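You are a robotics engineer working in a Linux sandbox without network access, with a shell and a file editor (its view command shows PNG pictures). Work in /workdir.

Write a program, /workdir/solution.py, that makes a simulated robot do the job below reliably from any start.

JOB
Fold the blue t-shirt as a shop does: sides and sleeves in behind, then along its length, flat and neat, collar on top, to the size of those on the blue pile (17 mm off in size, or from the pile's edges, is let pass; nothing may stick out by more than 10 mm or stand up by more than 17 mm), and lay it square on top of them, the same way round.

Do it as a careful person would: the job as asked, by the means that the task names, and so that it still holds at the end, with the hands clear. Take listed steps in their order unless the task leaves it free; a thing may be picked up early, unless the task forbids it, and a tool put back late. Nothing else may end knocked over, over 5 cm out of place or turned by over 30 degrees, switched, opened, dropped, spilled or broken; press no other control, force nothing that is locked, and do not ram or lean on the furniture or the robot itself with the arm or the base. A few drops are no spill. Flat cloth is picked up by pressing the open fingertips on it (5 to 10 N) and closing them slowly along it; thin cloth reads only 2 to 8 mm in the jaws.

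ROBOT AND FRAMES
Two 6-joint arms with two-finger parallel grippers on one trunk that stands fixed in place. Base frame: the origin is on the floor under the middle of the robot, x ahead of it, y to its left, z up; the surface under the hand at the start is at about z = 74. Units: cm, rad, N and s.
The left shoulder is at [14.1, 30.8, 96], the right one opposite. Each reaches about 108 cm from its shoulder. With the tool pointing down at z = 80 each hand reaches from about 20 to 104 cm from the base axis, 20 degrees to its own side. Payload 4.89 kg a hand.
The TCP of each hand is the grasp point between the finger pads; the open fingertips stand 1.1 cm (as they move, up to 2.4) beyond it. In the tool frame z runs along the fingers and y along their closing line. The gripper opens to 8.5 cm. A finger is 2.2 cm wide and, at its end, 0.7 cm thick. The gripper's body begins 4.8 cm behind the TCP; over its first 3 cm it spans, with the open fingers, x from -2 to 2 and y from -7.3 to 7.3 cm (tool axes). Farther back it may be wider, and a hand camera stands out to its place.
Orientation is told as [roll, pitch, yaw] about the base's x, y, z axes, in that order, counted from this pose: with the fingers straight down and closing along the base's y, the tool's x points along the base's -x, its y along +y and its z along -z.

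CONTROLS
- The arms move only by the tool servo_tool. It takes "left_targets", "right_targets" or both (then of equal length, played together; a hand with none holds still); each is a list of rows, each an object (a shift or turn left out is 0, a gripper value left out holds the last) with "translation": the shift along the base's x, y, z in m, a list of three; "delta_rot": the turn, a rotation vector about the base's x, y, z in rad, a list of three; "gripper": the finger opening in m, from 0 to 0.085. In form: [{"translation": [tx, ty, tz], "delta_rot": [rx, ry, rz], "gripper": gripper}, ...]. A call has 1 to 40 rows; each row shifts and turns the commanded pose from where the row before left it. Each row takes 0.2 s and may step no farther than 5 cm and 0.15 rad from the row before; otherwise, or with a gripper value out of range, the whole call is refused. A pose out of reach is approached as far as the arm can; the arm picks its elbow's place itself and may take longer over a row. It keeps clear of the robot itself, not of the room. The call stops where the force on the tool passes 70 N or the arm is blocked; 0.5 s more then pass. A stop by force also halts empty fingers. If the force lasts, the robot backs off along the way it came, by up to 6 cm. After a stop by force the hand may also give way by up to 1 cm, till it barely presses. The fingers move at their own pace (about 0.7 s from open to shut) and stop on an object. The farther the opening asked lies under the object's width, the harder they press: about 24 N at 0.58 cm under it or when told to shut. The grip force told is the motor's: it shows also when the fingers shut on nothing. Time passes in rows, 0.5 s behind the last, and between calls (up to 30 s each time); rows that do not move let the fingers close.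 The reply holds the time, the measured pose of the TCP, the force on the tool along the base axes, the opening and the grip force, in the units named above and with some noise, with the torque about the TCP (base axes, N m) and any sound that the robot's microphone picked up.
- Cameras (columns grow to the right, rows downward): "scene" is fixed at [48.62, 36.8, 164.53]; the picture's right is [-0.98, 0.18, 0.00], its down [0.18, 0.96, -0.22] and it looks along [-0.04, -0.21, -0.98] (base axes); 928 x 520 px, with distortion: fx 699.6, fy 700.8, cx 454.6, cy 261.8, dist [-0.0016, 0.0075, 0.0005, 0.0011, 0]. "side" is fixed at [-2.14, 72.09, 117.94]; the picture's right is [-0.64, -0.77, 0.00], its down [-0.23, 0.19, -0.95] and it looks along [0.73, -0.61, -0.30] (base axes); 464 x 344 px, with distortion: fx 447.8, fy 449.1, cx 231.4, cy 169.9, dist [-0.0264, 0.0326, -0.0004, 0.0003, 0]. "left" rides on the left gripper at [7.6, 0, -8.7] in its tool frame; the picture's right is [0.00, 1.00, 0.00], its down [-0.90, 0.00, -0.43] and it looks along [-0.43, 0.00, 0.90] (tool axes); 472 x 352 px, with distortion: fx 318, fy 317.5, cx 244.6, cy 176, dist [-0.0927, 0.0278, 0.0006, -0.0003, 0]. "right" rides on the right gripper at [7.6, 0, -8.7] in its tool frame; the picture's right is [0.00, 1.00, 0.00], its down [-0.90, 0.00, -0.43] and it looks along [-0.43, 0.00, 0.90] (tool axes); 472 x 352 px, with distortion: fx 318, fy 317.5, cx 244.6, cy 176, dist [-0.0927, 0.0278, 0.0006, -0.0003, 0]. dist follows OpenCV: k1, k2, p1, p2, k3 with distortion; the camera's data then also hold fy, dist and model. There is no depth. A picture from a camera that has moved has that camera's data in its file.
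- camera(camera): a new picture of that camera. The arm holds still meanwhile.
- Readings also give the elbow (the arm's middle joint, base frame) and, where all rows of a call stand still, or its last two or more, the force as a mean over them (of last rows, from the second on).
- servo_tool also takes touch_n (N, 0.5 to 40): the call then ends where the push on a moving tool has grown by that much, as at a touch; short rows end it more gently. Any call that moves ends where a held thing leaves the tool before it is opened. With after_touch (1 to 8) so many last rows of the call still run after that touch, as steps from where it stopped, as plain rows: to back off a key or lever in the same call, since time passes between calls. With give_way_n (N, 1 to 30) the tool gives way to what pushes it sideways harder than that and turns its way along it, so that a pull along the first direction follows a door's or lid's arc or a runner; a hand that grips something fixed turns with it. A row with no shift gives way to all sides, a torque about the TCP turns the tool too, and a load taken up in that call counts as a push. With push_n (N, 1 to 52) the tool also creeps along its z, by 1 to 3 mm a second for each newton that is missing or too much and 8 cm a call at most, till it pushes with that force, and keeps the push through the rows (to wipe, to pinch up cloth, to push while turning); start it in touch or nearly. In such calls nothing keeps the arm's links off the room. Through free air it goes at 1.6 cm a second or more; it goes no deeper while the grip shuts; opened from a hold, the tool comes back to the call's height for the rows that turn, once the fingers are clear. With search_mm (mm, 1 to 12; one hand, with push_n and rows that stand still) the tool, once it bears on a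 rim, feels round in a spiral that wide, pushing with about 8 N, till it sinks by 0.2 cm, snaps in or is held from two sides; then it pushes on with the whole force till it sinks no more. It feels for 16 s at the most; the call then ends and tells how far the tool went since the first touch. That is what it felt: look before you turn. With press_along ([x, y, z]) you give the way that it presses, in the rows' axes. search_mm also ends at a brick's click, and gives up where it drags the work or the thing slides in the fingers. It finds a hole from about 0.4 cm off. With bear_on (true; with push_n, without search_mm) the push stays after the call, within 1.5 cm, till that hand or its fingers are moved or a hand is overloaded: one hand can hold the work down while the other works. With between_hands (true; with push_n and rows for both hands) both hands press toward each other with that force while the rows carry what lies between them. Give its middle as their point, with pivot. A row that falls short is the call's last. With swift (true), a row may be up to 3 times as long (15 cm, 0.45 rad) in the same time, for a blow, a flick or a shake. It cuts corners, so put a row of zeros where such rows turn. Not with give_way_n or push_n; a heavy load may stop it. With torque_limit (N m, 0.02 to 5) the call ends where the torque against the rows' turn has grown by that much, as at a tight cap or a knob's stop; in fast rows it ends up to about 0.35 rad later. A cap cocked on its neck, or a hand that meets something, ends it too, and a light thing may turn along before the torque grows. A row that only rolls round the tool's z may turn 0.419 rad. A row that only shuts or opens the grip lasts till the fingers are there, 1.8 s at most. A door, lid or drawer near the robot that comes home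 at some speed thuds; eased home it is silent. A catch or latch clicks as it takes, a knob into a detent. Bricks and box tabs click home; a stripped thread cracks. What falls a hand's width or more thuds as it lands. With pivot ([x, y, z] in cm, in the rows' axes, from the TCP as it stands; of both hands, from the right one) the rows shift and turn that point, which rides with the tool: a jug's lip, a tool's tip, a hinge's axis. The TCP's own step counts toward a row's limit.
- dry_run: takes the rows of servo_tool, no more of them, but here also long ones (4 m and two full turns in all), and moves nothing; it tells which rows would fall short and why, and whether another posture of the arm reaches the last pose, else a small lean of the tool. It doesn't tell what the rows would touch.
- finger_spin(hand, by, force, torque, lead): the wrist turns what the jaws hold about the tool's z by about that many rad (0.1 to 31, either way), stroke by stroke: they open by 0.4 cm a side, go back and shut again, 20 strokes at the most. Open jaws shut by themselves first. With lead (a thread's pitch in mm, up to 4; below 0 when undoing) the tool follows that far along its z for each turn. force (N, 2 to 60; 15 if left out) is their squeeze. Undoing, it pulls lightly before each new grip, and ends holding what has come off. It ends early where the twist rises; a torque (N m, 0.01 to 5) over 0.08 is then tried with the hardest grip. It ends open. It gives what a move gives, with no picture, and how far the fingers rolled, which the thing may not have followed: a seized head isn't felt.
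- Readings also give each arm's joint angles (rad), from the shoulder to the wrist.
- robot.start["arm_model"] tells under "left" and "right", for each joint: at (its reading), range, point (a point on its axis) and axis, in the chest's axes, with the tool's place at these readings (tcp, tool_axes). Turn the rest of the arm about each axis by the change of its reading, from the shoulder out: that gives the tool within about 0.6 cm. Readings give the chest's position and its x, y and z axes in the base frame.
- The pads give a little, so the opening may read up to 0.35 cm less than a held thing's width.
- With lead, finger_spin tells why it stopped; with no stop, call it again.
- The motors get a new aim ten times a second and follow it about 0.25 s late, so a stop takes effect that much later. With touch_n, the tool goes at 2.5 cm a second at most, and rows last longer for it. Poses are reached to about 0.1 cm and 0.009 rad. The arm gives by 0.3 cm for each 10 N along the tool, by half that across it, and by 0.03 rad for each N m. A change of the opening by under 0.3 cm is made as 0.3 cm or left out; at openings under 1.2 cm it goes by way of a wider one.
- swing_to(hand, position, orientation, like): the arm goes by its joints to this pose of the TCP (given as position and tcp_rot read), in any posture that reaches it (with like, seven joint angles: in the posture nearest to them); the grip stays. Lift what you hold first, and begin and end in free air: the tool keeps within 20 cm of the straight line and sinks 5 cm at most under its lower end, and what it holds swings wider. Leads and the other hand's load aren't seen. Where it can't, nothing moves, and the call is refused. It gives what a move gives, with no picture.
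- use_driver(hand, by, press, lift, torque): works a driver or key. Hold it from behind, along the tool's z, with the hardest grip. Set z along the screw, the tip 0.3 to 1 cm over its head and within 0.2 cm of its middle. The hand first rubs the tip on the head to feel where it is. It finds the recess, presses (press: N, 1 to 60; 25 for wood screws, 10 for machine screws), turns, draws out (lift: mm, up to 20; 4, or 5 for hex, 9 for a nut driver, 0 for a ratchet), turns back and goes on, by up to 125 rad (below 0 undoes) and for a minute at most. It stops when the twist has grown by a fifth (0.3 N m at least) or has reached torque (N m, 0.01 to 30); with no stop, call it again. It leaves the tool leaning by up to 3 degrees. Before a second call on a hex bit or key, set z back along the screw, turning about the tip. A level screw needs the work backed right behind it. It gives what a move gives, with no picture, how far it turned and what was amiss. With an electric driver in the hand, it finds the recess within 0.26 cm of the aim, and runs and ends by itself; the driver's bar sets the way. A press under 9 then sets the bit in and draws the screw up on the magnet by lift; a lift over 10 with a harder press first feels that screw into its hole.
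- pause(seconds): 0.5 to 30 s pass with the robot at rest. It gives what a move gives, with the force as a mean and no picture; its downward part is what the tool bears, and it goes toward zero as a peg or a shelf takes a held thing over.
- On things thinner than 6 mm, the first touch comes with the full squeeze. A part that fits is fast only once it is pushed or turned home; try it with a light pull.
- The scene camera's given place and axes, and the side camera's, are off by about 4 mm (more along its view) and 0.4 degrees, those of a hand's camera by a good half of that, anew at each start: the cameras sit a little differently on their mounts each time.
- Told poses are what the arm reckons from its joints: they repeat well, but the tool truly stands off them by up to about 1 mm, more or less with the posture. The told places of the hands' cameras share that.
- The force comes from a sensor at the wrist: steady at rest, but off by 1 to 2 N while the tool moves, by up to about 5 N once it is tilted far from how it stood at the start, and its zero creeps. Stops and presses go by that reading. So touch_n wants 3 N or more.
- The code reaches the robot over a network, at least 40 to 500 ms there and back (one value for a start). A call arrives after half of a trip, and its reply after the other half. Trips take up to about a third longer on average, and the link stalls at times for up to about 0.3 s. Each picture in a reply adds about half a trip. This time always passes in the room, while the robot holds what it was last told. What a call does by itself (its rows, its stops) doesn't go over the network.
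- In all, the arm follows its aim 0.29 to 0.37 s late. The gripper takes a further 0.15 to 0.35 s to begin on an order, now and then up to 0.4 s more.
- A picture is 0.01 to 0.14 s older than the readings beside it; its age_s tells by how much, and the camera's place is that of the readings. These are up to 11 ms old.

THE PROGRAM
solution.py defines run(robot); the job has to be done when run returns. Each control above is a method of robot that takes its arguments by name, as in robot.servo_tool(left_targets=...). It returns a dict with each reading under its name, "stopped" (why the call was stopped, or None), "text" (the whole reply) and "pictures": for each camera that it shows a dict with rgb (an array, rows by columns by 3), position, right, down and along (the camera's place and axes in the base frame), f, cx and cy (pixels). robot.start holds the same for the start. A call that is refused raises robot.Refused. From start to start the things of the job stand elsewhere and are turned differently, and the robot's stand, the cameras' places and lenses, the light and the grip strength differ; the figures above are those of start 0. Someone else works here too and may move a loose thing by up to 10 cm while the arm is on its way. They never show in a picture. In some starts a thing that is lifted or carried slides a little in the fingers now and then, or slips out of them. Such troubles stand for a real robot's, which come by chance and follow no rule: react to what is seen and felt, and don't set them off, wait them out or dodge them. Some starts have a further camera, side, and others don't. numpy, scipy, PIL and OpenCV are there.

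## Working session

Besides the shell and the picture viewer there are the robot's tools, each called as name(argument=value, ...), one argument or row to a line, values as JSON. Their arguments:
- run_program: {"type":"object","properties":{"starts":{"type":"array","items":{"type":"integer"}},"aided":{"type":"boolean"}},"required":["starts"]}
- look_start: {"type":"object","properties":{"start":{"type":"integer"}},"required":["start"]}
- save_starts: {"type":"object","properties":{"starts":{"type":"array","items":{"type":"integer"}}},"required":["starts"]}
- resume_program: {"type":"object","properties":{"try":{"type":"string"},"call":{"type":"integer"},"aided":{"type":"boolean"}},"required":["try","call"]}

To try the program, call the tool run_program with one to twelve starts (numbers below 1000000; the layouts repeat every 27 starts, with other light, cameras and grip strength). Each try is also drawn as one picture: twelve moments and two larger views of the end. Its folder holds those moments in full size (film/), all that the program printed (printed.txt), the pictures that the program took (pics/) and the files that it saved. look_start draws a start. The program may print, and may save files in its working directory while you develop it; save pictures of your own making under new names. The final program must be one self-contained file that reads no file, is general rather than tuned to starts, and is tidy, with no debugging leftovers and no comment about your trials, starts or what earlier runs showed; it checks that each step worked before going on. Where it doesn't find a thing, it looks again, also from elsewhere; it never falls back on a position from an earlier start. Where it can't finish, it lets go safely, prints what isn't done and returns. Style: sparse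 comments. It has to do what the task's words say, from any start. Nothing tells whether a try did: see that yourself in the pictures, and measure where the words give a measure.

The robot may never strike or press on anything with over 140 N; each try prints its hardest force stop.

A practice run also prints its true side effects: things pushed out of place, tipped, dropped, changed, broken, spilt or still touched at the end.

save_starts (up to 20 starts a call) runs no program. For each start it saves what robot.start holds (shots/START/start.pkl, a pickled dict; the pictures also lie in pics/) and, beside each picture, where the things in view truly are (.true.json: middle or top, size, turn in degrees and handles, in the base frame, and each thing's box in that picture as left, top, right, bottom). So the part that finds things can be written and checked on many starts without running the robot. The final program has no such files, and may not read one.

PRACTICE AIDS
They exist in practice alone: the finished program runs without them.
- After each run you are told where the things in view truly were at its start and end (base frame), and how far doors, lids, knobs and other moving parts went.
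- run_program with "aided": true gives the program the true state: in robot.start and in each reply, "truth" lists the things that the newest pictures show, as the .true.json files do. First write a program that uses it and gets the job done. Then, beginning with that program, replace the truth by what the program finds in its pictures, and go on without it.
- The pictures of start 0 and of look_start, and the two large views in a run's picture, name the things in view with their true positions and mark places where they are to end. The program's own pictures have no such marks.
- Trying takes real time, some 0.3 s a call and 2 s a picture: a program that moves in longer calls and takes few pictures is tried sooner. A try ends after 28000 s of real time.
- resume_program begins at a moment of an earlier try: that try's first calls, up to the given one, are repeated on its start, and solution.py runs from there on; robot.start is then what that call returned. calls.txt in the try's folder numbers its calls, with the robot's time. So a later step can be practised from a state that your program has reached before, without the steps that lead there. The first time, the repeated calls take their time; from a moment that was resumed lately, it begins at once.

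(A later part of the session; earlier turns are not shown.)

```bash
cd /workdir; cat src/b_sight.py
```

```text
def project(pic, points):
    d = np.asarray(points, float) - pic["position"]
    depth = d @ np.asarray(pic["along"])
    x, y = (d @ np.asarray(pic[axis]) / np.maximum(depth, 1e-3) for axis in ("right", "down"))
    k1, k2, p1, p2, k3 = pic.get("dist", np.zeros(5))
    r2 = np.minimum(x * x + y * y, 1.5)
    radial = 1 + r2 * (k1 + r2 * (k2 + r2 * k3))
    u = pic["f"] * (x * radial + 2 * p1 * x * y + p2 * (r2 + 2 * x * x)) + pic["cx"]
    v = pic.get("fy", pic["f"]) * (y * radial + p1 * (r2 + 2 * y * y) + 2 * p2 * x * y) + pic["cy"]
    return np.where((depth > 1)[..., None], np.stack([u, v], -1), -1e4)


def camera_pose(eye, target, ahead=AHEAD):
    """The tool's pose that sets its camera at eye, looking at target, with ahead toward the fingers."""
    along = unit(target - eye)
    right = unit(cross(at(ahead, 0), along))
    R = Rot.from_matrix(np.column_stack([right, cross(along, right), along]) @ CAMERA_AXES.T).as_matrix()
    return eye - R @ CAMERA_AT, R


def finger_blocks(pose, opening):
    p, R = pose
    y, z = opening / 2 - 0.15, tip_length(opening) + 0.15
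    spans = (((-1.25, 1.25), (y, y + 1.2), (z - 4.3, z)), ((-1.2, 1.2), (y, y + 2.1), (z - 5.9, z - 2.2)),
             ((-1.7, 1.7), (y, y + 3.5), (z - 6.3, z - 4.1)))
    return [p + np.array(list(itertools.product(*span))) * [1, side, 1] @ R.T for span in spans for side in (-1, 1)]


def unhidden(pic, blocks):
    """The pixels of a picture that none of the blocks (corners of convex bodies) covers."""
    free = np.full(pic["rgb"].shape[:2], 255, np.uint8)
    for corners in blocks:
        pixels = project(pic, corners)
        if abs(pixels).max() < 9000:
            cv2.fillConvexPoly(free, cv2.convexHull(pixels.astype(np.int32)), 0)
    return free


class Plan:
    """A picture redrawn as seen from straight above, on a level plane; rows run along x, columns along y."""

    def __init__(self, pic, free, middle, z, plain=None, half=45.0, cell=0.2):
        self.eye, self.z, self.cell = np.asarray(pic["position"], float), z, cell
        self.origin = np.asarray(middle[:2], float) - half
        n = int(2 * half / cell)
        self.xy = self.origin + cell * np.stack(np.mgrid[:n, :n], -1)
        u, v = project(pic, np.dstack([self.xy, np.full((n, n), z)])).astype(np.float32).transpose(2, 0, 1)
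        self.rgb = cv2.remap(pic["rgb"], u, v, cv2.INTER_LINEAR, borderMode=cv2.BORDER_REPLICATE)
        self.seen = cv2.remap(free, u, v, cv2.INTER_LINEAR) > 250
        r, g, b = cv2.GaussianBlur(self.rgb.astype(np.float32), (0, 0), 0.7).transpose(2, 0, 1) + 6
        self.grey = (r + g + b) / 3
        blueness = (b - r) / (b + r)
        if plain is None or half > 20:
            plain = np.median(blueness[self.seen & (self.grey >= np.percentile(self.grey[self.seen], 65))])
        self.plain = plain
        blueness -= plain
        self.motif = self.seen & (blueness < -0.22) & (self.grey > 50)
        blue = ndi.binary_opening(self.seen & (blueness > 0.27), iterations=2)
        around_motif = ndi.binary_dilation(self.motif, iterations=round(0.9 / cell))
        self.cloth = ndi.binary_fill_holes(blue | around_motif & ndi.binary_closing(blue, iterations=round(5 / cell)))

    def patches(self, least=90.0):
        labels, n = ndi.label(self.cloth)
        areas = np.bincount(labels.ravel()) * self.cell ** 2
        return [Patch(self, labels == i) for i in range(1, n + 1) if areas[i] > least]

    def sample(self, field, xy):
        index = (np.asarray(xy, float) - self.origin) / self.cell
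        return ndi.map_coordinates(field.astype(np.float32), np.moveaxis(index, -1, 0), order=1, mode="nearest")

    def near_edge(self):
        """(certainty, x) of the table's edge on the robot's side: a step from dark floor to light top."""
        grey = np.log(self.grey)
        usable = self.seen & ~ndi.binary_dilation(self.cloth, iterations=round(3 / self.cell))
        usable = usable[4:] & usable[:-4]
        step = np.where(usable, np.clip(grey[4:] - grey[:-4], -0.3, 0.3), 0).sum(1)
        step = ndi.uniform_filter1d(step / np.maximum(usable.sum(1), 40 / self.cell), 3)
        x = self.xy[2:-2, 0, 0]
        row = np.where((x > 17.5) & (x < 70), step, 0).argmax()
        return step[row], x[row]


class Patch:
    """One patch of cloth in a plan."""

    def __init__(self, plan, mask):
        self.plan, self.mask = plan, mask
        self.area = mask.sum() * plan.cell ** 2
        self.middle = plan.xy[mask].mean(0)
        line = max(cv2.findContours(mask.astype(np.uint8), cv2.RETR_EXTERNAL, cv2.CHAIN_APPROX_NONE)[0], key=len)
        self.outline = (plan.origin + plan.cell * line[:, 0, ::-1]).astype(np.float32)
        rim = ndi.binary_dilation(mask, iterations=3)
        self.whole = plan.seen[rim].all() and not (rim[[0, -1]].any() or rim[:, [0, -1]].any())
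        motif = plan.motif & mask
        self.motif = plan.xy[motif].mean(0) if motif.sum() * plan.cell ** 2 > 8 else None
        self.squareness = self.area / np.prod(cv2.minAreaRect(self.outline)[1])

    def tips(self):
        return cv2.approxPolyDP(cv2.convexHull(self.outline), 0.4, True)[:, 0].astype(float)

    def ends(self):
        d = norm(self.outline[:, None] - self.outline[None])
        return self.outline[list(np.unravel_index(d.argmax(), d.shape))].astype(float)

    def inward(self, tip, reach=4.0):
        inside = self.plan.xy[self.mask]
        return unit(inside[norm(inside - tip) < reach].mean(0) - tip)

    def extent(self, box, axis, sign, places):
        """How far the patch goes from the box's middle along +-u (axis 0) or +-v (1), at places on the other axis."""
        q = box.local(self.outline)
        near = abs(q[:, 1 - axis] - np.asarray(places, float)[..., None]) < 0.25
        return np.where(near, sign * q[:, axis], -50).max(-1) + self.plan.cell / 2

    def squared(self, box, rows):
        """The box moved and turned to lie midway between the patch's sides at these rows."""
        for _ in range(2):
            left, right = self.extent(box, 0, 1, rows), self.extent(box, 0, -1, rows)
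            slope, shift = np.polyfit(rows, (left - right) / 2, 1)
            box = Box(box.place(shift, 0), box.along + slope * box.across, np.median(left + right))
        return box

    def box(self, toward):
        """The rectangle of a folded shirt whose collar lies about toward that way."""
        middle, size, angle = cv2.minAreaRect(self.outline)
        turns = max(range(4), key=lambda k: heading(np.radians(angle + 90 * k)) @ toward)
        box = self.squared(Box(middle, heading(np.radians(angle + 90 * turns))), np.linspace(-0.36, 0.3, 20) * size[turns % 2])
        columns = np.linspace(-0.4, 0.4, 40) * box.width
        low, high = np.median(self.extent(box, 1, -1, columns)), self.extent(box, 1, 1, columns).max()
        return Box(box.place(0, (high - low) / 2), box.along, box.width, high + low)

    def hems(self):
        """(fit, box) of the patch's ends as wide as a hem, the squarest first; the box's middle is the hem's middle."""
        u, v = np.meshgrid(np.arange(-22, 22, 0.5), np.arange(-4, 19, 0.5))
        found = []
        for a, b in itertools.permutations(self.tips(), 2):
            box = Box((a + b) / 2, perp(b - a), norm(b - a))
            if 22 < box.width < 34 and box.local(self.middle)[1] > 7 and box.local(self.outline)[:, 1].min() > -6:
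                cloth = self.plan.sample(self.mask, box.place(u[..., None], v[..., None])) > 0.5
                model = (v > 0) & (abs(u) < box.width / 2 + 0.05 * v)
                found.append(((cloth & model).sum() / (cloth | model).sum(), box))
        found.sort(key=lambda option: -option[0])
        return [(fit, box) for i, (fit, box) in enumerate(found) if all(box.along @ b.along < 0.8 for _, b in found[:i])]

    def corner(self, box, side):
        """The patch's corner at that end of the hem."""
        q = box.local(self.outline)
        return self.outline[np.where(q[:, 1] < 8, side * q[:, 0] - q[:, 1], -99).argmax()].astype(float)

    def spread(self, hem):
        """The box of a spread shirt, with its middle on the hem and its whole length."""
        box = self.squared(hem, np.linspace(2, 21, 20))
        low = np.median(self.extent(box, 1, -1, np.linspace(-11, 11, 23)))
        return Box(box.place(0, -low), box.along, box.width, box.local(self.outline)[:, 1].max() + low)


def crossing(first, second):
    """Where the sight lines to the motif in two patches meet."""
    eyes = [patch.plan.eye for patch in (first, second)]
    rays = [at(patch.motif, patch.plan.z) - eye for patch, eye in zip((first, second), eyes)]
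    share = np.linalg.lstsq(np.column_stack([rays[0], -rays[1]]), eyes[1] - eyes[0], rcond=None)[0]
    return eyes[0] + share[0] * rays[0]
```

```bash
cd /workdir; cat src/c_job.py
```

```text
SHIRT_LENGTH = 42.5
HEM_BITE = 3.1
HEM_WIPE = 0
SIDE_ALLOWANCE = -0.3
LENGTH_ALLOWANCE = 1.2
SIDE_FOLD = dict(bite=2.5, opening=3.5, tilt=0.5, land=1.3)
SIDE_WIPE = (1.0, 1.5)
LENGTH_FOLD = dict(bite=2.7, opening=4.0, tilt=0.5, land=2.2, wipe=2.0)
UNWIND = (0.3, 0.3)
PRESS = 4.0
CROSSING = 6.0
LAG = 1.2
END_WIPE = 0


class Moved(Trouble):
    pass


def stances(across, twists=(0.0,)):
    """(cost, R) for tools that close about along across, upright or leant about that line."""
    for twist, lean, half in itertools.product(twists, np.arange(-4, 5), (0, np.pi)):
        yaw = wrap(bearing(across) - np.pi / 2 + twist + half)
        yield abs(twist) + 0.25 * abs(lean) + 0.08 * abs(yaw), spin(UP, yaw) @ DOWN @ spin([0, 1, 0], 0.16 * lean)


def pinch_job(xy, inward, opening, twists):
    """Ways that pinch the cloth at xy and lift it."""
    job = []
    for cost, R in stances(inward, twists):
        p, _ = footing(xy, R)
        job.append((cost, [footing(xy, R, opening), (p, R), (p + 7 * UP, R)]))
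    return job


def fold_job(edge, inward, crease, bite, opening, tilt, land, wipe):
    """Ways that pinch the cloth's edge, lay it over about a crease that far inside it and stroke it down."""
    grip, arm = edge + bite * inward, crease - bite
    axis = cross(at(inward, 0), -UP)
    job = []
    for (cost, upright), less, out in itertools.product(stances(inward), (0, 0.3, 0.6), (0, 0.12, 0.24)):
        R = spin(axis, out) @ upright
        floor = TABLE + 1.1 * abs(R[2, 0])
        way = [footing(grip - opening / 2 * inward, R, opening), footing(grip - 0.15 * inward, R)]
        for s in np.linspace(0, 1, 7)[1:]:
            along = arm * (1 - np.cos(np.pi * s) * (0.75 + 0.25 * abs(np.cos(np.pi * s))))
            z = floor + 0.8 * arm * np.sin(np.pi * s) + land * s
            way.append(tip_pose(at(grip + along * inward, z), spin(axis, (tilt - less - out) * s) @ R))
        p, S = way[-1]
        if wipe:
            S = spin(axis, min(tilt - less, 0)) @ upright
            way += [tip_pose(at(grip + (2 * arm + d) * inward, floor + z), S) for d, z in ((0, wipe), (bite + 1.5, wipe), (bite + 2.5, 6))]
        else:
            way += [(p + at(0.3 * inward, 0.7), S), (p + at(0.4 * inward, 0.8), S), (p + at(1.0 * inward, 1.0) - 4.5 * S[:, 2], S)]
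        job.append((cost + 2 * less + 10 * out, way))
    return job


def lies_flat(patch, shirt):
    shoulders = patch.extent(shirt, 1, 1, [-12, -7.5, -4, 4, 7.5, 12]) / SHIRT_LENGTH
    sleeves = [patch.extent(shirt, 0, side, np.arange(26, 34)).max() for side in (1, -1)]
    log("flat?", shirt.width, shirt.length, shoulders, np.array(sleeves), patch.area)  #D
    return (patch.motif is None and shirt.width > 0.7 * SHIRT_LENGTH and min(sleeves) > 0.4 * SHIRT_LENGTH
            and (shoulders > [0.85, 0.89, 0.94, 0.94, 0.89, 0.85]).all())


class Folder:
    def __init__(self, robot):
        self.rig = Rig(robot)
        self.edge = self.pile = self.spot = self.seen_at = None
        self.plain = {}

    # Looking

    def plan(self, hand, middle, z, hide_pile=True, pic=None, **size):
        rig = self.rig
        pic = pic or rig.picture(hand)
        blocks = finger_blocks(rig.pose(hand), rig.last[hand + "_opening"])
        if hide_pile and self.pile:
            blocks.append(np.array([at(xy, h) for xy in self.pile.corners(1.2) for h in (TABLE, self.pile.top)]))
        plan = Plan(pic, unhidden(pic, blocks), middle, z, self.plain.get(hand), **size)
        self.plain[hand] = plan.plain
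        return plan

    def viewpoint(self, hand, target, height, ahead=AHEAD):
        """(how far it stands back, pose) of the nearest view from above that the hand can take."""
        home = unit(self.rig.arm[hand].base[:2] - target)
        for back in sorted(np.arange(-20, 70, 2.0), key=abs):
            p, R = camera_pose(at(target + back * home, TABLE + height), at(target + 0.12 * height * ahead, TABLE), ahead)
            if all(self.rig.balls(hand, (p + d * at(-home, 1), R)) is not None for d in (-1, 1)):
                return abs(back), (p, R)
        return np.inf, self.rig.home(hand)

    def look(self, target, height, z, ahead=AHEAD, **options):
        """Looks down on a place with one hand while the other keeps out of the way."""
        views = {hand: self.viewpoint(hand, target, height, ahead) for hand in HANDS}
        hand = min(HANDS, key=lambda h: views[h][0] - 0.1 * SIDE[h] * (target[1] + 12))
        other = HANDS[hand == "left"]
        self.rig.travel({hand: views[hand][1], other: self.rig.home(other, target[1])}, grip=OPEN)
        return self.plan(hand, target, z, **options)

    def find(self, guess, height, z, what="shirt", **options):
        """The patch of cloth nearest to guess, looked at again from elsewhere till all of it shows."""
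        for rise, shift in ((0, (0, 0)), (4, (0, 0)), (10, (4, -6)), (16, (-4, 8))):
            patches = self.look(guess + shift, min(height + rise, 72), z, **options).patches()
            if patches:
                patch = min(patches, key=lambda p: norm(p.middle - guess))
                if patch.whole:
                    return patch
                guess = patch.middle
        if not patches:
            raise Trouble(f"the {what} is not to be seen")
        return patch

    def shirt(self, height=62.0, z=0.4, **options):
        patch = self.find(self.seen_at, height, TABLE + z, **options)
        self.seen_at = patch.middle
        return patch

    def survey(self):
        """Finds the table's near edge, the pile and the loose shirt."""
        things, edges = [], []
        for out, left, right in ((0, 50, -10), (34, 50, -10), (22, 85, 20), (22, 5, -60)):
            x = max(38.0, self.edge + out) if self.edge else 38.0 + out / 2
            places = {"left": np.array([x, left]), "right": np.array([x, right])}
            self.rig.travel({hand: self.viewpoint(hand, places[hand], 62.0)[1] for hand in HANDS}, grip=OPEN)
            for hand in HANDS:
                pic = self.rig.picture(hand)
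                edges.append(self.plan(hand, places[hand] + [12, 0], TABLE, pic=pic, half=48, cell=0.4).near_edge())
                things += self.plan(hand, places[hand] + [12, 0], TABLE + 4, pic=pic, half=56, cell=0.3).patches()
            log("survey", np.array(edges), [(np.round(t.middle).tolist(), int(t.area), bool(t.whole), t.motif is not None, round(float(t.squareness), 2)) for t in things])  #D
            if max(edges)[0] > 0.1:
                self.edge = max(edges)[1]
                self.rig.wall = self.edge + FREE_DEPTH
            pile = max((t for t in things if t.motif is not None), key=lambda t: t.squareness + t.whole, default=None)
            loose = [t for t in things if pile and norm(t.middle - pile.middle) > 17]
            if self.edge and loose:
                self.seen_at = max(loose, key=lambda t: t.area).middle
                self.measure_pile(pile.middle)
                y = min(0.0, self.pile.corners()[:, 1].min() - 29)
                clear_of_arms = 18 + np.sqrt(max(29 ** 2 - max(30 - abs(y), 0) ** 2, 16 ** 2))
                self.spot = np.array([max(self.edge + np.interp(self.edge, (34, 44), (5, 2.5)), clear_of_arms), y])
                log("edge, spot", self.edge, self.spot)  #D
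                return
        raise Trouble("the table, the pile and the shirt were not all found")

    def measure_pile(self, guess):
        """Measures the pile's top shirt; its height comes from two views of its motif."""
        def view(target, height, z, **options):
            patch = self.find(target, height, z, "pile", hide_pile=False, **options)
            if patch.motif is None:
                raise Trouble("the pile's top shirt doesn't show")
            return patch

        if self.pile is None:
            aside = self.look(guess + [0, -16], 50.0, TABLE + 5, hide_pile=False).patches()
            above = view(guess, 50.0, TABLE + 5)
            aside = [p for p in aside if p.motif is not None and norm(p.motif - above.motif) < 6]
            if not aside:
                raise Trouble("the pile's height can't be told")
            top = crossing(above, aside[0])[2] + 0.7
            box = above.box(above.middle - above.motif)
        else:
            top, box = self.pile.top, self.pile
        for _ in range(3):
            patch = view(box.middle, top - TABLE + 34, top - 1.7, ahead=box.along if box.along[0] > 0 else -box.along)
            before, box = box, patch.box(patch.middle - patch.motif)
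            if norm(box.middle - before.middle) < 3:
                break
        box.top = top
        self.pile = box
        self.rig.pile = Box(box.middle, box.along, box.width + 1.5, box.length + 1.5, top)
        log("pile", box.middle, np.degrees(bearing(box.along)), box.width, box.length, top, box.local(patch.motif))  #D

    def unmoved(self, patch, hand, xy):
        """Tells whether the cloth under the hand still lies as it did in patch."""
        plan = self.plan(hand, xy, patch.plan.z, half=10)
        near = plan.seen & (norm(plan.xy - xy) < 5.5)
        changed = (plan.cloth != (patch.plan.sample(patch.mask, plan.xy) > 0.5))[near]
        log("changed", float(changed.mean()) if changed.size else None, changed.size)  #D
        return changed.sum() <= 0.3 * changed.size

    # Handling

    def grasp(self, ways, opening, patch=None, push=6.0, high=0.25):
        """Presses the open fingertips on the first pose of each way and shuts them on the way to the second."""
        rig = self.rig
        others = {h: rig.home(h, way[0][0][1]) for way in ways.values() for h in HANDS if h not in ways}
        rig.travel({**others, **{h: (way[0][0] + 6 * UP, way[0][1]) for h, way in ways.items()}}, grip=opening)
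        if patch and not all(self.unmoved(patch, h, way[1][0][:2]) for h, way in list(ways.items())[:1]):
            if norm(self.shirt().middle - patch.middle) > 1.2:
                raise Moved("the shirt was moved")
            return self.grasp(ways, opening, None, push, high)
        zero = {h: rig.push(h) for h in ways}
        rig.move({h: [(way[0][0] + (high + d) * UP, way[0][1]) for d in (0.8, 0)] for h, way in ways.items()}, speed=2.5)
        widths = np.linspace(opening, 0, 6)
        rows = {}
        for h, ((p, R), (q, _), *_) in ways.items():
            down = np.clip(0.03 * (push - rig.push(h) + zero[h]), -0.8, 0.2)
            tips = np.linspace(p + tip_length(opening) * R[:, 2], q + tip_length(0) * R[:, 2], 6)
            shifts = np.diff(tips - tip_length(widths)[:, None] * R[:, 2], axis=0) + 1e-3 * UP
            rows[h] = [{"translation": [0, 0, -down / 100]},
                       *({"translation": (d / 100).tolist(), "gripper": w / 100} for d, w in zip(shifts, widths[1:])), STILL]
        rig.servo(rows)
        if all(map(rig.holds, ways)):
            return True
        self.let_go(ways)
        return False

    def let_go(self, hands=HANDS):
        rig = self.rig
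        poses = {h: rig.pose(h) for h in hands}
        rig.move({h: [(p + d * UP, R) for d in (0.1, 0.2, 0.3, 0.4, 6)] for h, (p, R) in poses.items()}, grip=4.0)

    def set_down(self):
        """Lowers what the hands still hold to the table and lets it go."""
        rig = self.rig
        holding = [h for h in HANDS if rig.holds(h)]
        if holding:
            rig.move({h: [(at(p, min(p[2], TABLE + 8)), R)] for h in holding for p, R in [rig.pose(h)]})
            self.let_go(holding)

    def carry(self, ways, speed, **options):
        """Moves hands that hold cloth and checks that they still do."""
        arrived = self.rig.move(ways, speed, **options)
        if not all(map(self.rig.holds, ways)) or not (arrived or "touch_n" in options):
            self.set_down()
            raise Trouble("the shirt slipped from the fingers or the arm was stopped")

    def release(self, ways, opening=3.0):
        """Opens the fingers on the way to the last pose but two of each way and goes on through the rest."""
        self.rig.move({h: [self.rig.pose(h)] * 3 + way[-3:] for h, way in ways.items()}, speed=1.5, grip=opening)

    def stroke(self, jobs, patch, opening, speed=3.0, high=0.25):
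        ways = self.rig.choose(jobs)
        if ways is None:
            raise Trouble("the hands can't reach the fold")
        if self.grasp(ways, opening, patch, high=high):
            self.carry({h: way[2:-3] for h, way in ways.items()}, speed)
            self.release(ways)

    def slide(self, box, path, turn=0.0, thick=3.0):
        """Presses on cloth with open fingers and slides it, turning it by turn, with its middle along path."""
        rig = self.rig
        shares = np.cumsum(norm(np.diff([box.middle, *path], axis=0)) + 0.1)
        shares /= shares[-1]
        best = np.inf, None, None
        for hand, back, side, start in itertools.product(HANDS, (0, 3, 6), (0, 1), np.arange(-6, 7) * np.pi / 6):
            whole = turn - side * 2 * np.pi * np.sign(turn)
            over, undo = np.multiply(UNWIND, np.clip(whole / 0.6, -1, 1))
            yaw = rig.arm[hand].swing(at(path[-1], 0), DOWN) + start - whole
            cost = 0.1 * back + 0.4 * abs(whole) + 0.03 * abs(start + whole / -2) - 0.004 * SIDE[hand] * path[-1][1]
            way = []
            for xy, turned in zip([box.middle, *path, path[-1]], [0, *(whole + over) * shares, whole + over - undo]):
                p = at(xy - back * heading(bearing(box.along) + turned), TABLE + 2.2)
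                if cost >= best[0] or abs(yaw + turned - rig.arm[hand].swing(p, DOWN)) > 2.8:
                    break
                p, R = rig.reaching(hand, p, spin(UP, yaw + turned) @ DOWN)
                if rig.balls(hand, (p, R)) is None:
                    break
                cost += np.arccos(min(-R[2, 2], 1)) / len(path) + 4 * abs(R[2, 1])
                way.append((p, R))
            if len(way) == len(path) + 2 and cost < best[0]:
                best = cost, hand, way
        _, hand, way = best
        if way is None:
            raise Trouble("the shirt can't be slid to its place")
        log("slide", hand, best[0], box.middle, np.array(path[-1]), turn)  #D
        (p, R), other = way[0], HANDS[hand == "left"]
        clear = SIDE[other] * max(SIDE[other] * q[1] for q, _ in way)
        rig.travel({hand: (at(p, TABLE + thick + 2), R), other: rig.home(other, clear)}, grip=OPEN)
        rig.move({hand: [(at(p, TABLE + 0.5), R)]}, speed=0.4, touch_n=3)
        z = rig.pose(hand)[0][2]
        rig.move({hand: [(at(q, z), S) for q, S in way[1:-1] + way[-2:]]}, speed=3.0, push_n=PRESS, press_along=[0, 0, -1])
        p, R = rig.pose(hand)
        rig.move({hand: [(p + 9 * UP, R)]})
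        self.seen_at = np.array(path[-1])

    # Spreading

    def hang_and_lay(self, way, length, dip=False):
        """Lifts the shirt with both hands, draws it taut and lays it down with a sweep along way * x."""
        rig = self.rig
        held = {h: rig.pose(h) for h in HANDS}
        line = (held["left"][0] - held["right"][0])[:2]
        yaws = {h: np.clip(wrap(yaw_of(R) + np.pi / 2 - bearing(line)), -2.2, 2.2) for h, (_, R) in held.items()}
        near, y = self.spot
        end = near + (2 if way < 0 else length + 4)
        begin, top = end - way * (length + 9), TABLE + length + 5

        def both(x, z, span, lean=0.0):
            keys = {}
            for h in HANDS:
                for back in np.arange(0, 30):
                    p = np.array([x + back * np.sign(60 - x), y + SIDE[h] * span / 2, z])
                    keys[h] = rig.reaching(h, p, pointing([lean, 0, -1], yaws[h]))
                    if rig.balls(h, keys[h]) is not None:
                        break
            if abs(keys["left"][0][0] - keys["right"][0][0]) > 0.5:
                return both(max((key[0][0] for key in keys.values()), key=lambda k: abs(k - x)), z, span, lean)
            return keys

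        def follow(*keys, speed=4.4, **options):
            self.carry({h: [key[h] for key in keys] for h in HANDS}, speed, **options)

        x = np.clip(near + 18 if dip else begin, 50, 78)
        follow({h: rig.reaching(h, p + 14 * UP, R) for h, (p, R) in held.items()}, both(x, top, norm(line)), speed=4.8)
        follow({h: (at([p[0], y + SIDE[h] * 24], p[2]), R) for h in HANDS for p, R in [rig.pose(h)]}, speed=0.35, touch_n=3.5)
        span = norm(rig.pose("left")[0] - rig.pose("right")[0]) - 0.8
        log("span", span)  #D
        keys = [both(x + 4, top - 5, span), both(begin - 2, top - 25, span, -0.1)] if dip else []
        keys += [both(begin, top, span), both(begin + way * 4, top - 5, span),
                 both(begin + way * (0.55 * length + 4), top - 5 - length / 2, span, -way * 0.2),
                 both(end - way * 4, TABLE + 5, span, -way * 0.5), both(end, TABLE + 3, span, -way * 0.5)]
        follow(*keys)
        if HEM_WIPE and dip:
            keys = [both(end - way * 1.2, TABLE + 3.2, span), both(end + way * 3, TABLE + 3.2, span), both(end + way * 4, TABLE + 9, span)]
            self.release({h: [key[h] for key in keys] for h in HANDS})
        else:
            rig.servo({h: [dict(STILL, gripper=0.035), STILL, STILL] for h in HANDS})
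            rig.move({h: [key] for h, key in both(end + way * 3, TABLE + 9, span, -way * 0.5).items()})
        self.seen_at = self.spot + [SHIRT_LENGTH / 2, 0]

    def lay_by(self, patch, spots, way, length, dip=False):
        twists = (0, 0.3, -0.3, 0.6, -0.6, 0.9, -0.9, 1.25, -1.25, 1.57)
        ways = self.rig.choose([pinch_job(xy, inward, 4.0, twists) for xy, inward in spots])
        if ways is None:
            middle = Box(patch.middle, AHEAD)
            goal = np.array([max(patch.middle[0], self.spot[0] + 14), self.spot[1]])
            self.slide(middle, [patch.middle + unit(goal - patch.middle) * min(22, norm(goal - patch.middle))], thick=8)
        elif self.grasp(ways, 4.0, patch):
            if way is None:
                line = (ways["left"][1][0] - ways["right"][1][0])[:2]
                body_ahead = perp(line) @ (patch.middle - ways["right"][1][0][:2]) < 0
                way = -1 if body_ahead == (patch.motif is None) else 1
            self.hang_and_lay(way, length, dip and way < 0)

    def spread(self):
        """Lays the shirt out flat on its front; gives its patch and box."""
        for attempt in range(8):
            patch = self.shirt(50.0, 0.8) if attempt == 0 else self.shirt(64.0)
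            ends = patch.hems()
            log("spread", attempt, patch.area, np.array([e[0] for e in ends[:3]]), patch.motif)  #D
            try:
                if ends and patch.area > 0.35 * SHIRT_LENGTH ** 2:
                    fit, hem = ends[0 if ends[0][0] > 0.86 else attempt % min(len(ends), 2)]
                    if fit > 0.86 and lies_flat(patch, patch.spread(hem)):
                        return patch, patch.spread(hem)
                    spots = [(patch.corner(hem, side) - 1.9 * side * hem.across + (HEM_BITE - 2) * hem.along, hem.along) for side in (1, -1)]
                    self.lay_by(patch, spots, None, SHIRT_LENGTH - 3.5, True)
                else:
                    spots = [(tip + 0.7 * patch.inward(tip), patch.inward(tip)) for tip in patch.ends()]
                    self.lay_by(patch, spots, 1, SHIRT_LENGTH - 4.5)
            except Trouble as trouble:
                log("trouble", str(trouble))  #D
        raise Trouble("the shirt could not be spread")

    # Folding

    def fold_side(self, patch, shirt, side, crease):
        """Folds one side with its sleeve in, about a line that far from the shirt's middle."""
        rows = np.array([0.047, 0.745]) * SHIRT_LENGTH
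        for attempt in range(4):
            beyond = patch.extent(shirt, 0, side, rows) - crease
            log("beyond", side, beyond)  #D
            jobs = [fold_job(shirt.place(side * (crease + b), v), -side * shirt.across, b, **SIDE_FOLD, wipe=SIDE_WIPE[side < 0]) for v, b in zip(rows, beyond) if b > 3]
            if not jobs:
                return patch
            if attempt < 3:
                self.stroke(jobs, patch, SIDE_FOLD["opening"])
                self.seen_at = shirt.place(0, SHIRT_LENGTH / 2)
                patch = self.shirt(58.0)
        raise Trouble("a side of the shirt could not be folded in")

    def fold_sides(self, patch, shirt):
        width = self.pile.width
        patch = self.fold_side(patch, shirt, 1, width / 2 + SIDE_ALLOWANCE)
        rows = np.linspace(0.07, 0.82, 30) * SHIRT_LENGTH
        slope, first = np.polyfit(rows, patch.extent(shirt, 0, 1, rows), 1)
        log("first crease", slope, first)  #D
        shirt = Box(shirt.place(first - width / 2, 0), shirt.along + slope * shirt.across)
        patch = self.fold_side(patch, shirt, -1, width / 2 + SIDE_ALLOWANCE - 0.2)
        return patch, patch.box(shirt.along)

    def fold_length(self, patch, strip):
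        """Folds the collar's half over the hem's, which brings the front up."""
        crease = strip.length / 2 - self.pile.length - LENGTH_ALLOWANCE
        for _ in range(3):
            log("strip", strip.middle, np.degrees(bearing(strip.along)), strip.width, strip.length)  #D
            jobs = []
            for side in (1, -1):
                u = side * (strip.width / 2 - 1.8)
                edge = patch.extent(strip, 1, 1, u)
                jobs.append(fold_job(strip.place(u, edge), -strip.along, edge - crease, **LENGTH_FOLD))
            self.stroke(jobs, patch, LENGTH_FOLD["opening"], speed=4.0, high=0.45)
            self.seen_at = strip.place(0, crease - self.pile.length / 2)
            patch = self.shirt(42.0, 1.4)
            if patch.motif is not None:
                return patch, self.package(patch)
            strip = patch.box(strip.along)
        raise Trouble("the shirt could not be folded along its length")

    def package(self, patch):
        if patch.motif is None:
            raise Trouble("the folded shirt doesn't show its front")
        box = patch.box(patch.middle - patch.motif)
        log("package", box.middle, np.degrees(bearing(box.along)), box.width, box.length, box.local(patch.motif), patch.squareness)  #D
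        return box

    # Stacking

    def drag_job(self, box, bite=3.0, opening=5.0):
        """Ways that pinch the middle of the side that faces the pile and draw the shirt onto the pile."""
        pile = self.pile
        grip = box.place(box.width / 2 - bite, 0)
        end = pile.place(box.width / 2 - bite + LAG, 0)
        way_there = unit(end - grip)
        tips = [at(grip + 0.5 * way_there, TABLE + 4), at(grip + 3.5 * way_there, pile.top + 2.3),
                at(grip + (3.5 + 0.8 * CROSSING) * way_there, pile.top + CROSSING),
                at(end - 0.55 * CROSSING * way_there, pile.top + CROSSING),
                at(end - 0.15 * CROSSING * way_there, pile.top + 0.9 + 0.35 * CROSSING), at(end, pile.top + 1.6)]
        job = []
        for tilt, side, lean in itertools.product((0.35, 0.25, 0.45), (0, 1), np.arange(-3, 4) * 0.16):
            R, S, T = (pointing(at(lean * b.along - np.tan(t) * b.across, -1), bearing(b.along) + side * np.pi)
                       for b, t in ((box, tilt), (pile, tilt), (pile, 0)))
            way = [footing(grip + (opening / 2 * np.cos(tilt) - 0.5) * box.across, R, opening), footing(grip + 0.3 * box.across, R)]
            way += [tip_pose(tip, R if i < 3 else S) for i, tip in enumerate(tips)]
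            p = way[-1][0]
            if END_WIPE:
                way += [tip_pose(at(end + d * pile.across, pile.top + z), T) for d, z in ((0, END_WIPE), (4, END_WIPE), (5, 7))]
            else:
                way += [(p + at(-0.45 * pile.across, 0.25), S), (p + at(-0.4 * pile.across, 0.4), S), (p + at(1.5 * pile.across, 6), S)]
            job.append((abs(tilt - 0.35) + abs(lean) + 0.05 * side, way))
        return job

    def stage(self, box):
        """The nearest place at the pile's side from which a hand can draw the shirt onto it."""
        pile = self.pile
        for space in np.arange(7, 14, 0.5):
            places = [Box(pile.place(d - space - (pile.width + box.width) / 2, 0), pile.along, box.width, box.length) for d in (0.7, -1)]
            if all(self.rig.choose([self.drag_job(place)]) for place in places):
                return (places[0].middle + places[1].middle) / 2
        raise Trouble("there is no room to draw the shirt onto the pile")

    def line_up(self, patch, box):
        """Turns the folded shirt the pile's way round and slides it to the pile's side, from where it is drawn."""
        for attempt in range(5):
            pile = self.pile
            stage = self.stage(box)
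            u, v = pile.local(box.middle) - pile.local(stage)
            turn = wrap(bearing(pile.along) - bearing(box.along))
            log("off stage", u, v, turn, pile.local(stage))  #D
            if attempt and abs(v) < 1.2 and abs(turn) < 0.05 and abs(u) < 3:
                ways = self.rig.choose([self.drag_job(box)])
                if ways:
                    return patch, box, ways
            way_there = stage - box.middle
            if abs(turn) > 0.6:
                way_there = unit(way_there) * np.clip(norm(way_there) - 5, 0, 16)
            self.slide(box, list(np.linspace(box.middle, box.middle + way_there, 6)[1:]), turn)
            if attempt == 0:
                self.measure_pile(pile.middle)
            patch = self.shirt(42.0, 1.4)
            box = self.package(patch)
        raise Trouble("the folded shirt could not be lined up with the pile")

    def stack(self, patch, box):
        for _ in range(3):
            patch, box, ways = self.line_up(patch, box)
            if self.grasp(ways, 5.0, patch, push=4.0):
                self.carry({h: way[2:-3] for h, way in ways.items()}, 2.5)
                self.release(ways, 3.5)
                return self.check(box.local(patch.motif))
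            patch = self.shirt(42.0, 1.4)
            box = self.package(patch)
        raise Trouble("the folded shirt could not be pinched")

    def check(self, motif):
        pile = self.pile
        patch = self.find(pile.middle, pile.top - TABLE + 36, pile.top + 1.4, hide_pile=False, ahead=pile.along)
        box = self.package(patch)
        log("on pile", pile.local(box.middle), np.degrees(wrap(bearing(box.along) - bearing(pile.along))), pile.local(patch.motif) - motif)  #D

    def work(self):
        self.survey()
        patch, shirt = self.spread()
        patch, strip = self.fold_sides(patch, shirt)
        patch, box = self.fold_length(patch, strip)
        self.stack(patch, box)


def run(robot):
    folder = Folder(robot)
    try:
        folder.work()
    except (Trouble, robot.Refused) as trouble:
        folder.set_down()
        print("Not done:", trouble)
    folder.rig.travel({hand: folder.rig.home(hand) for hand in HANDS})
```

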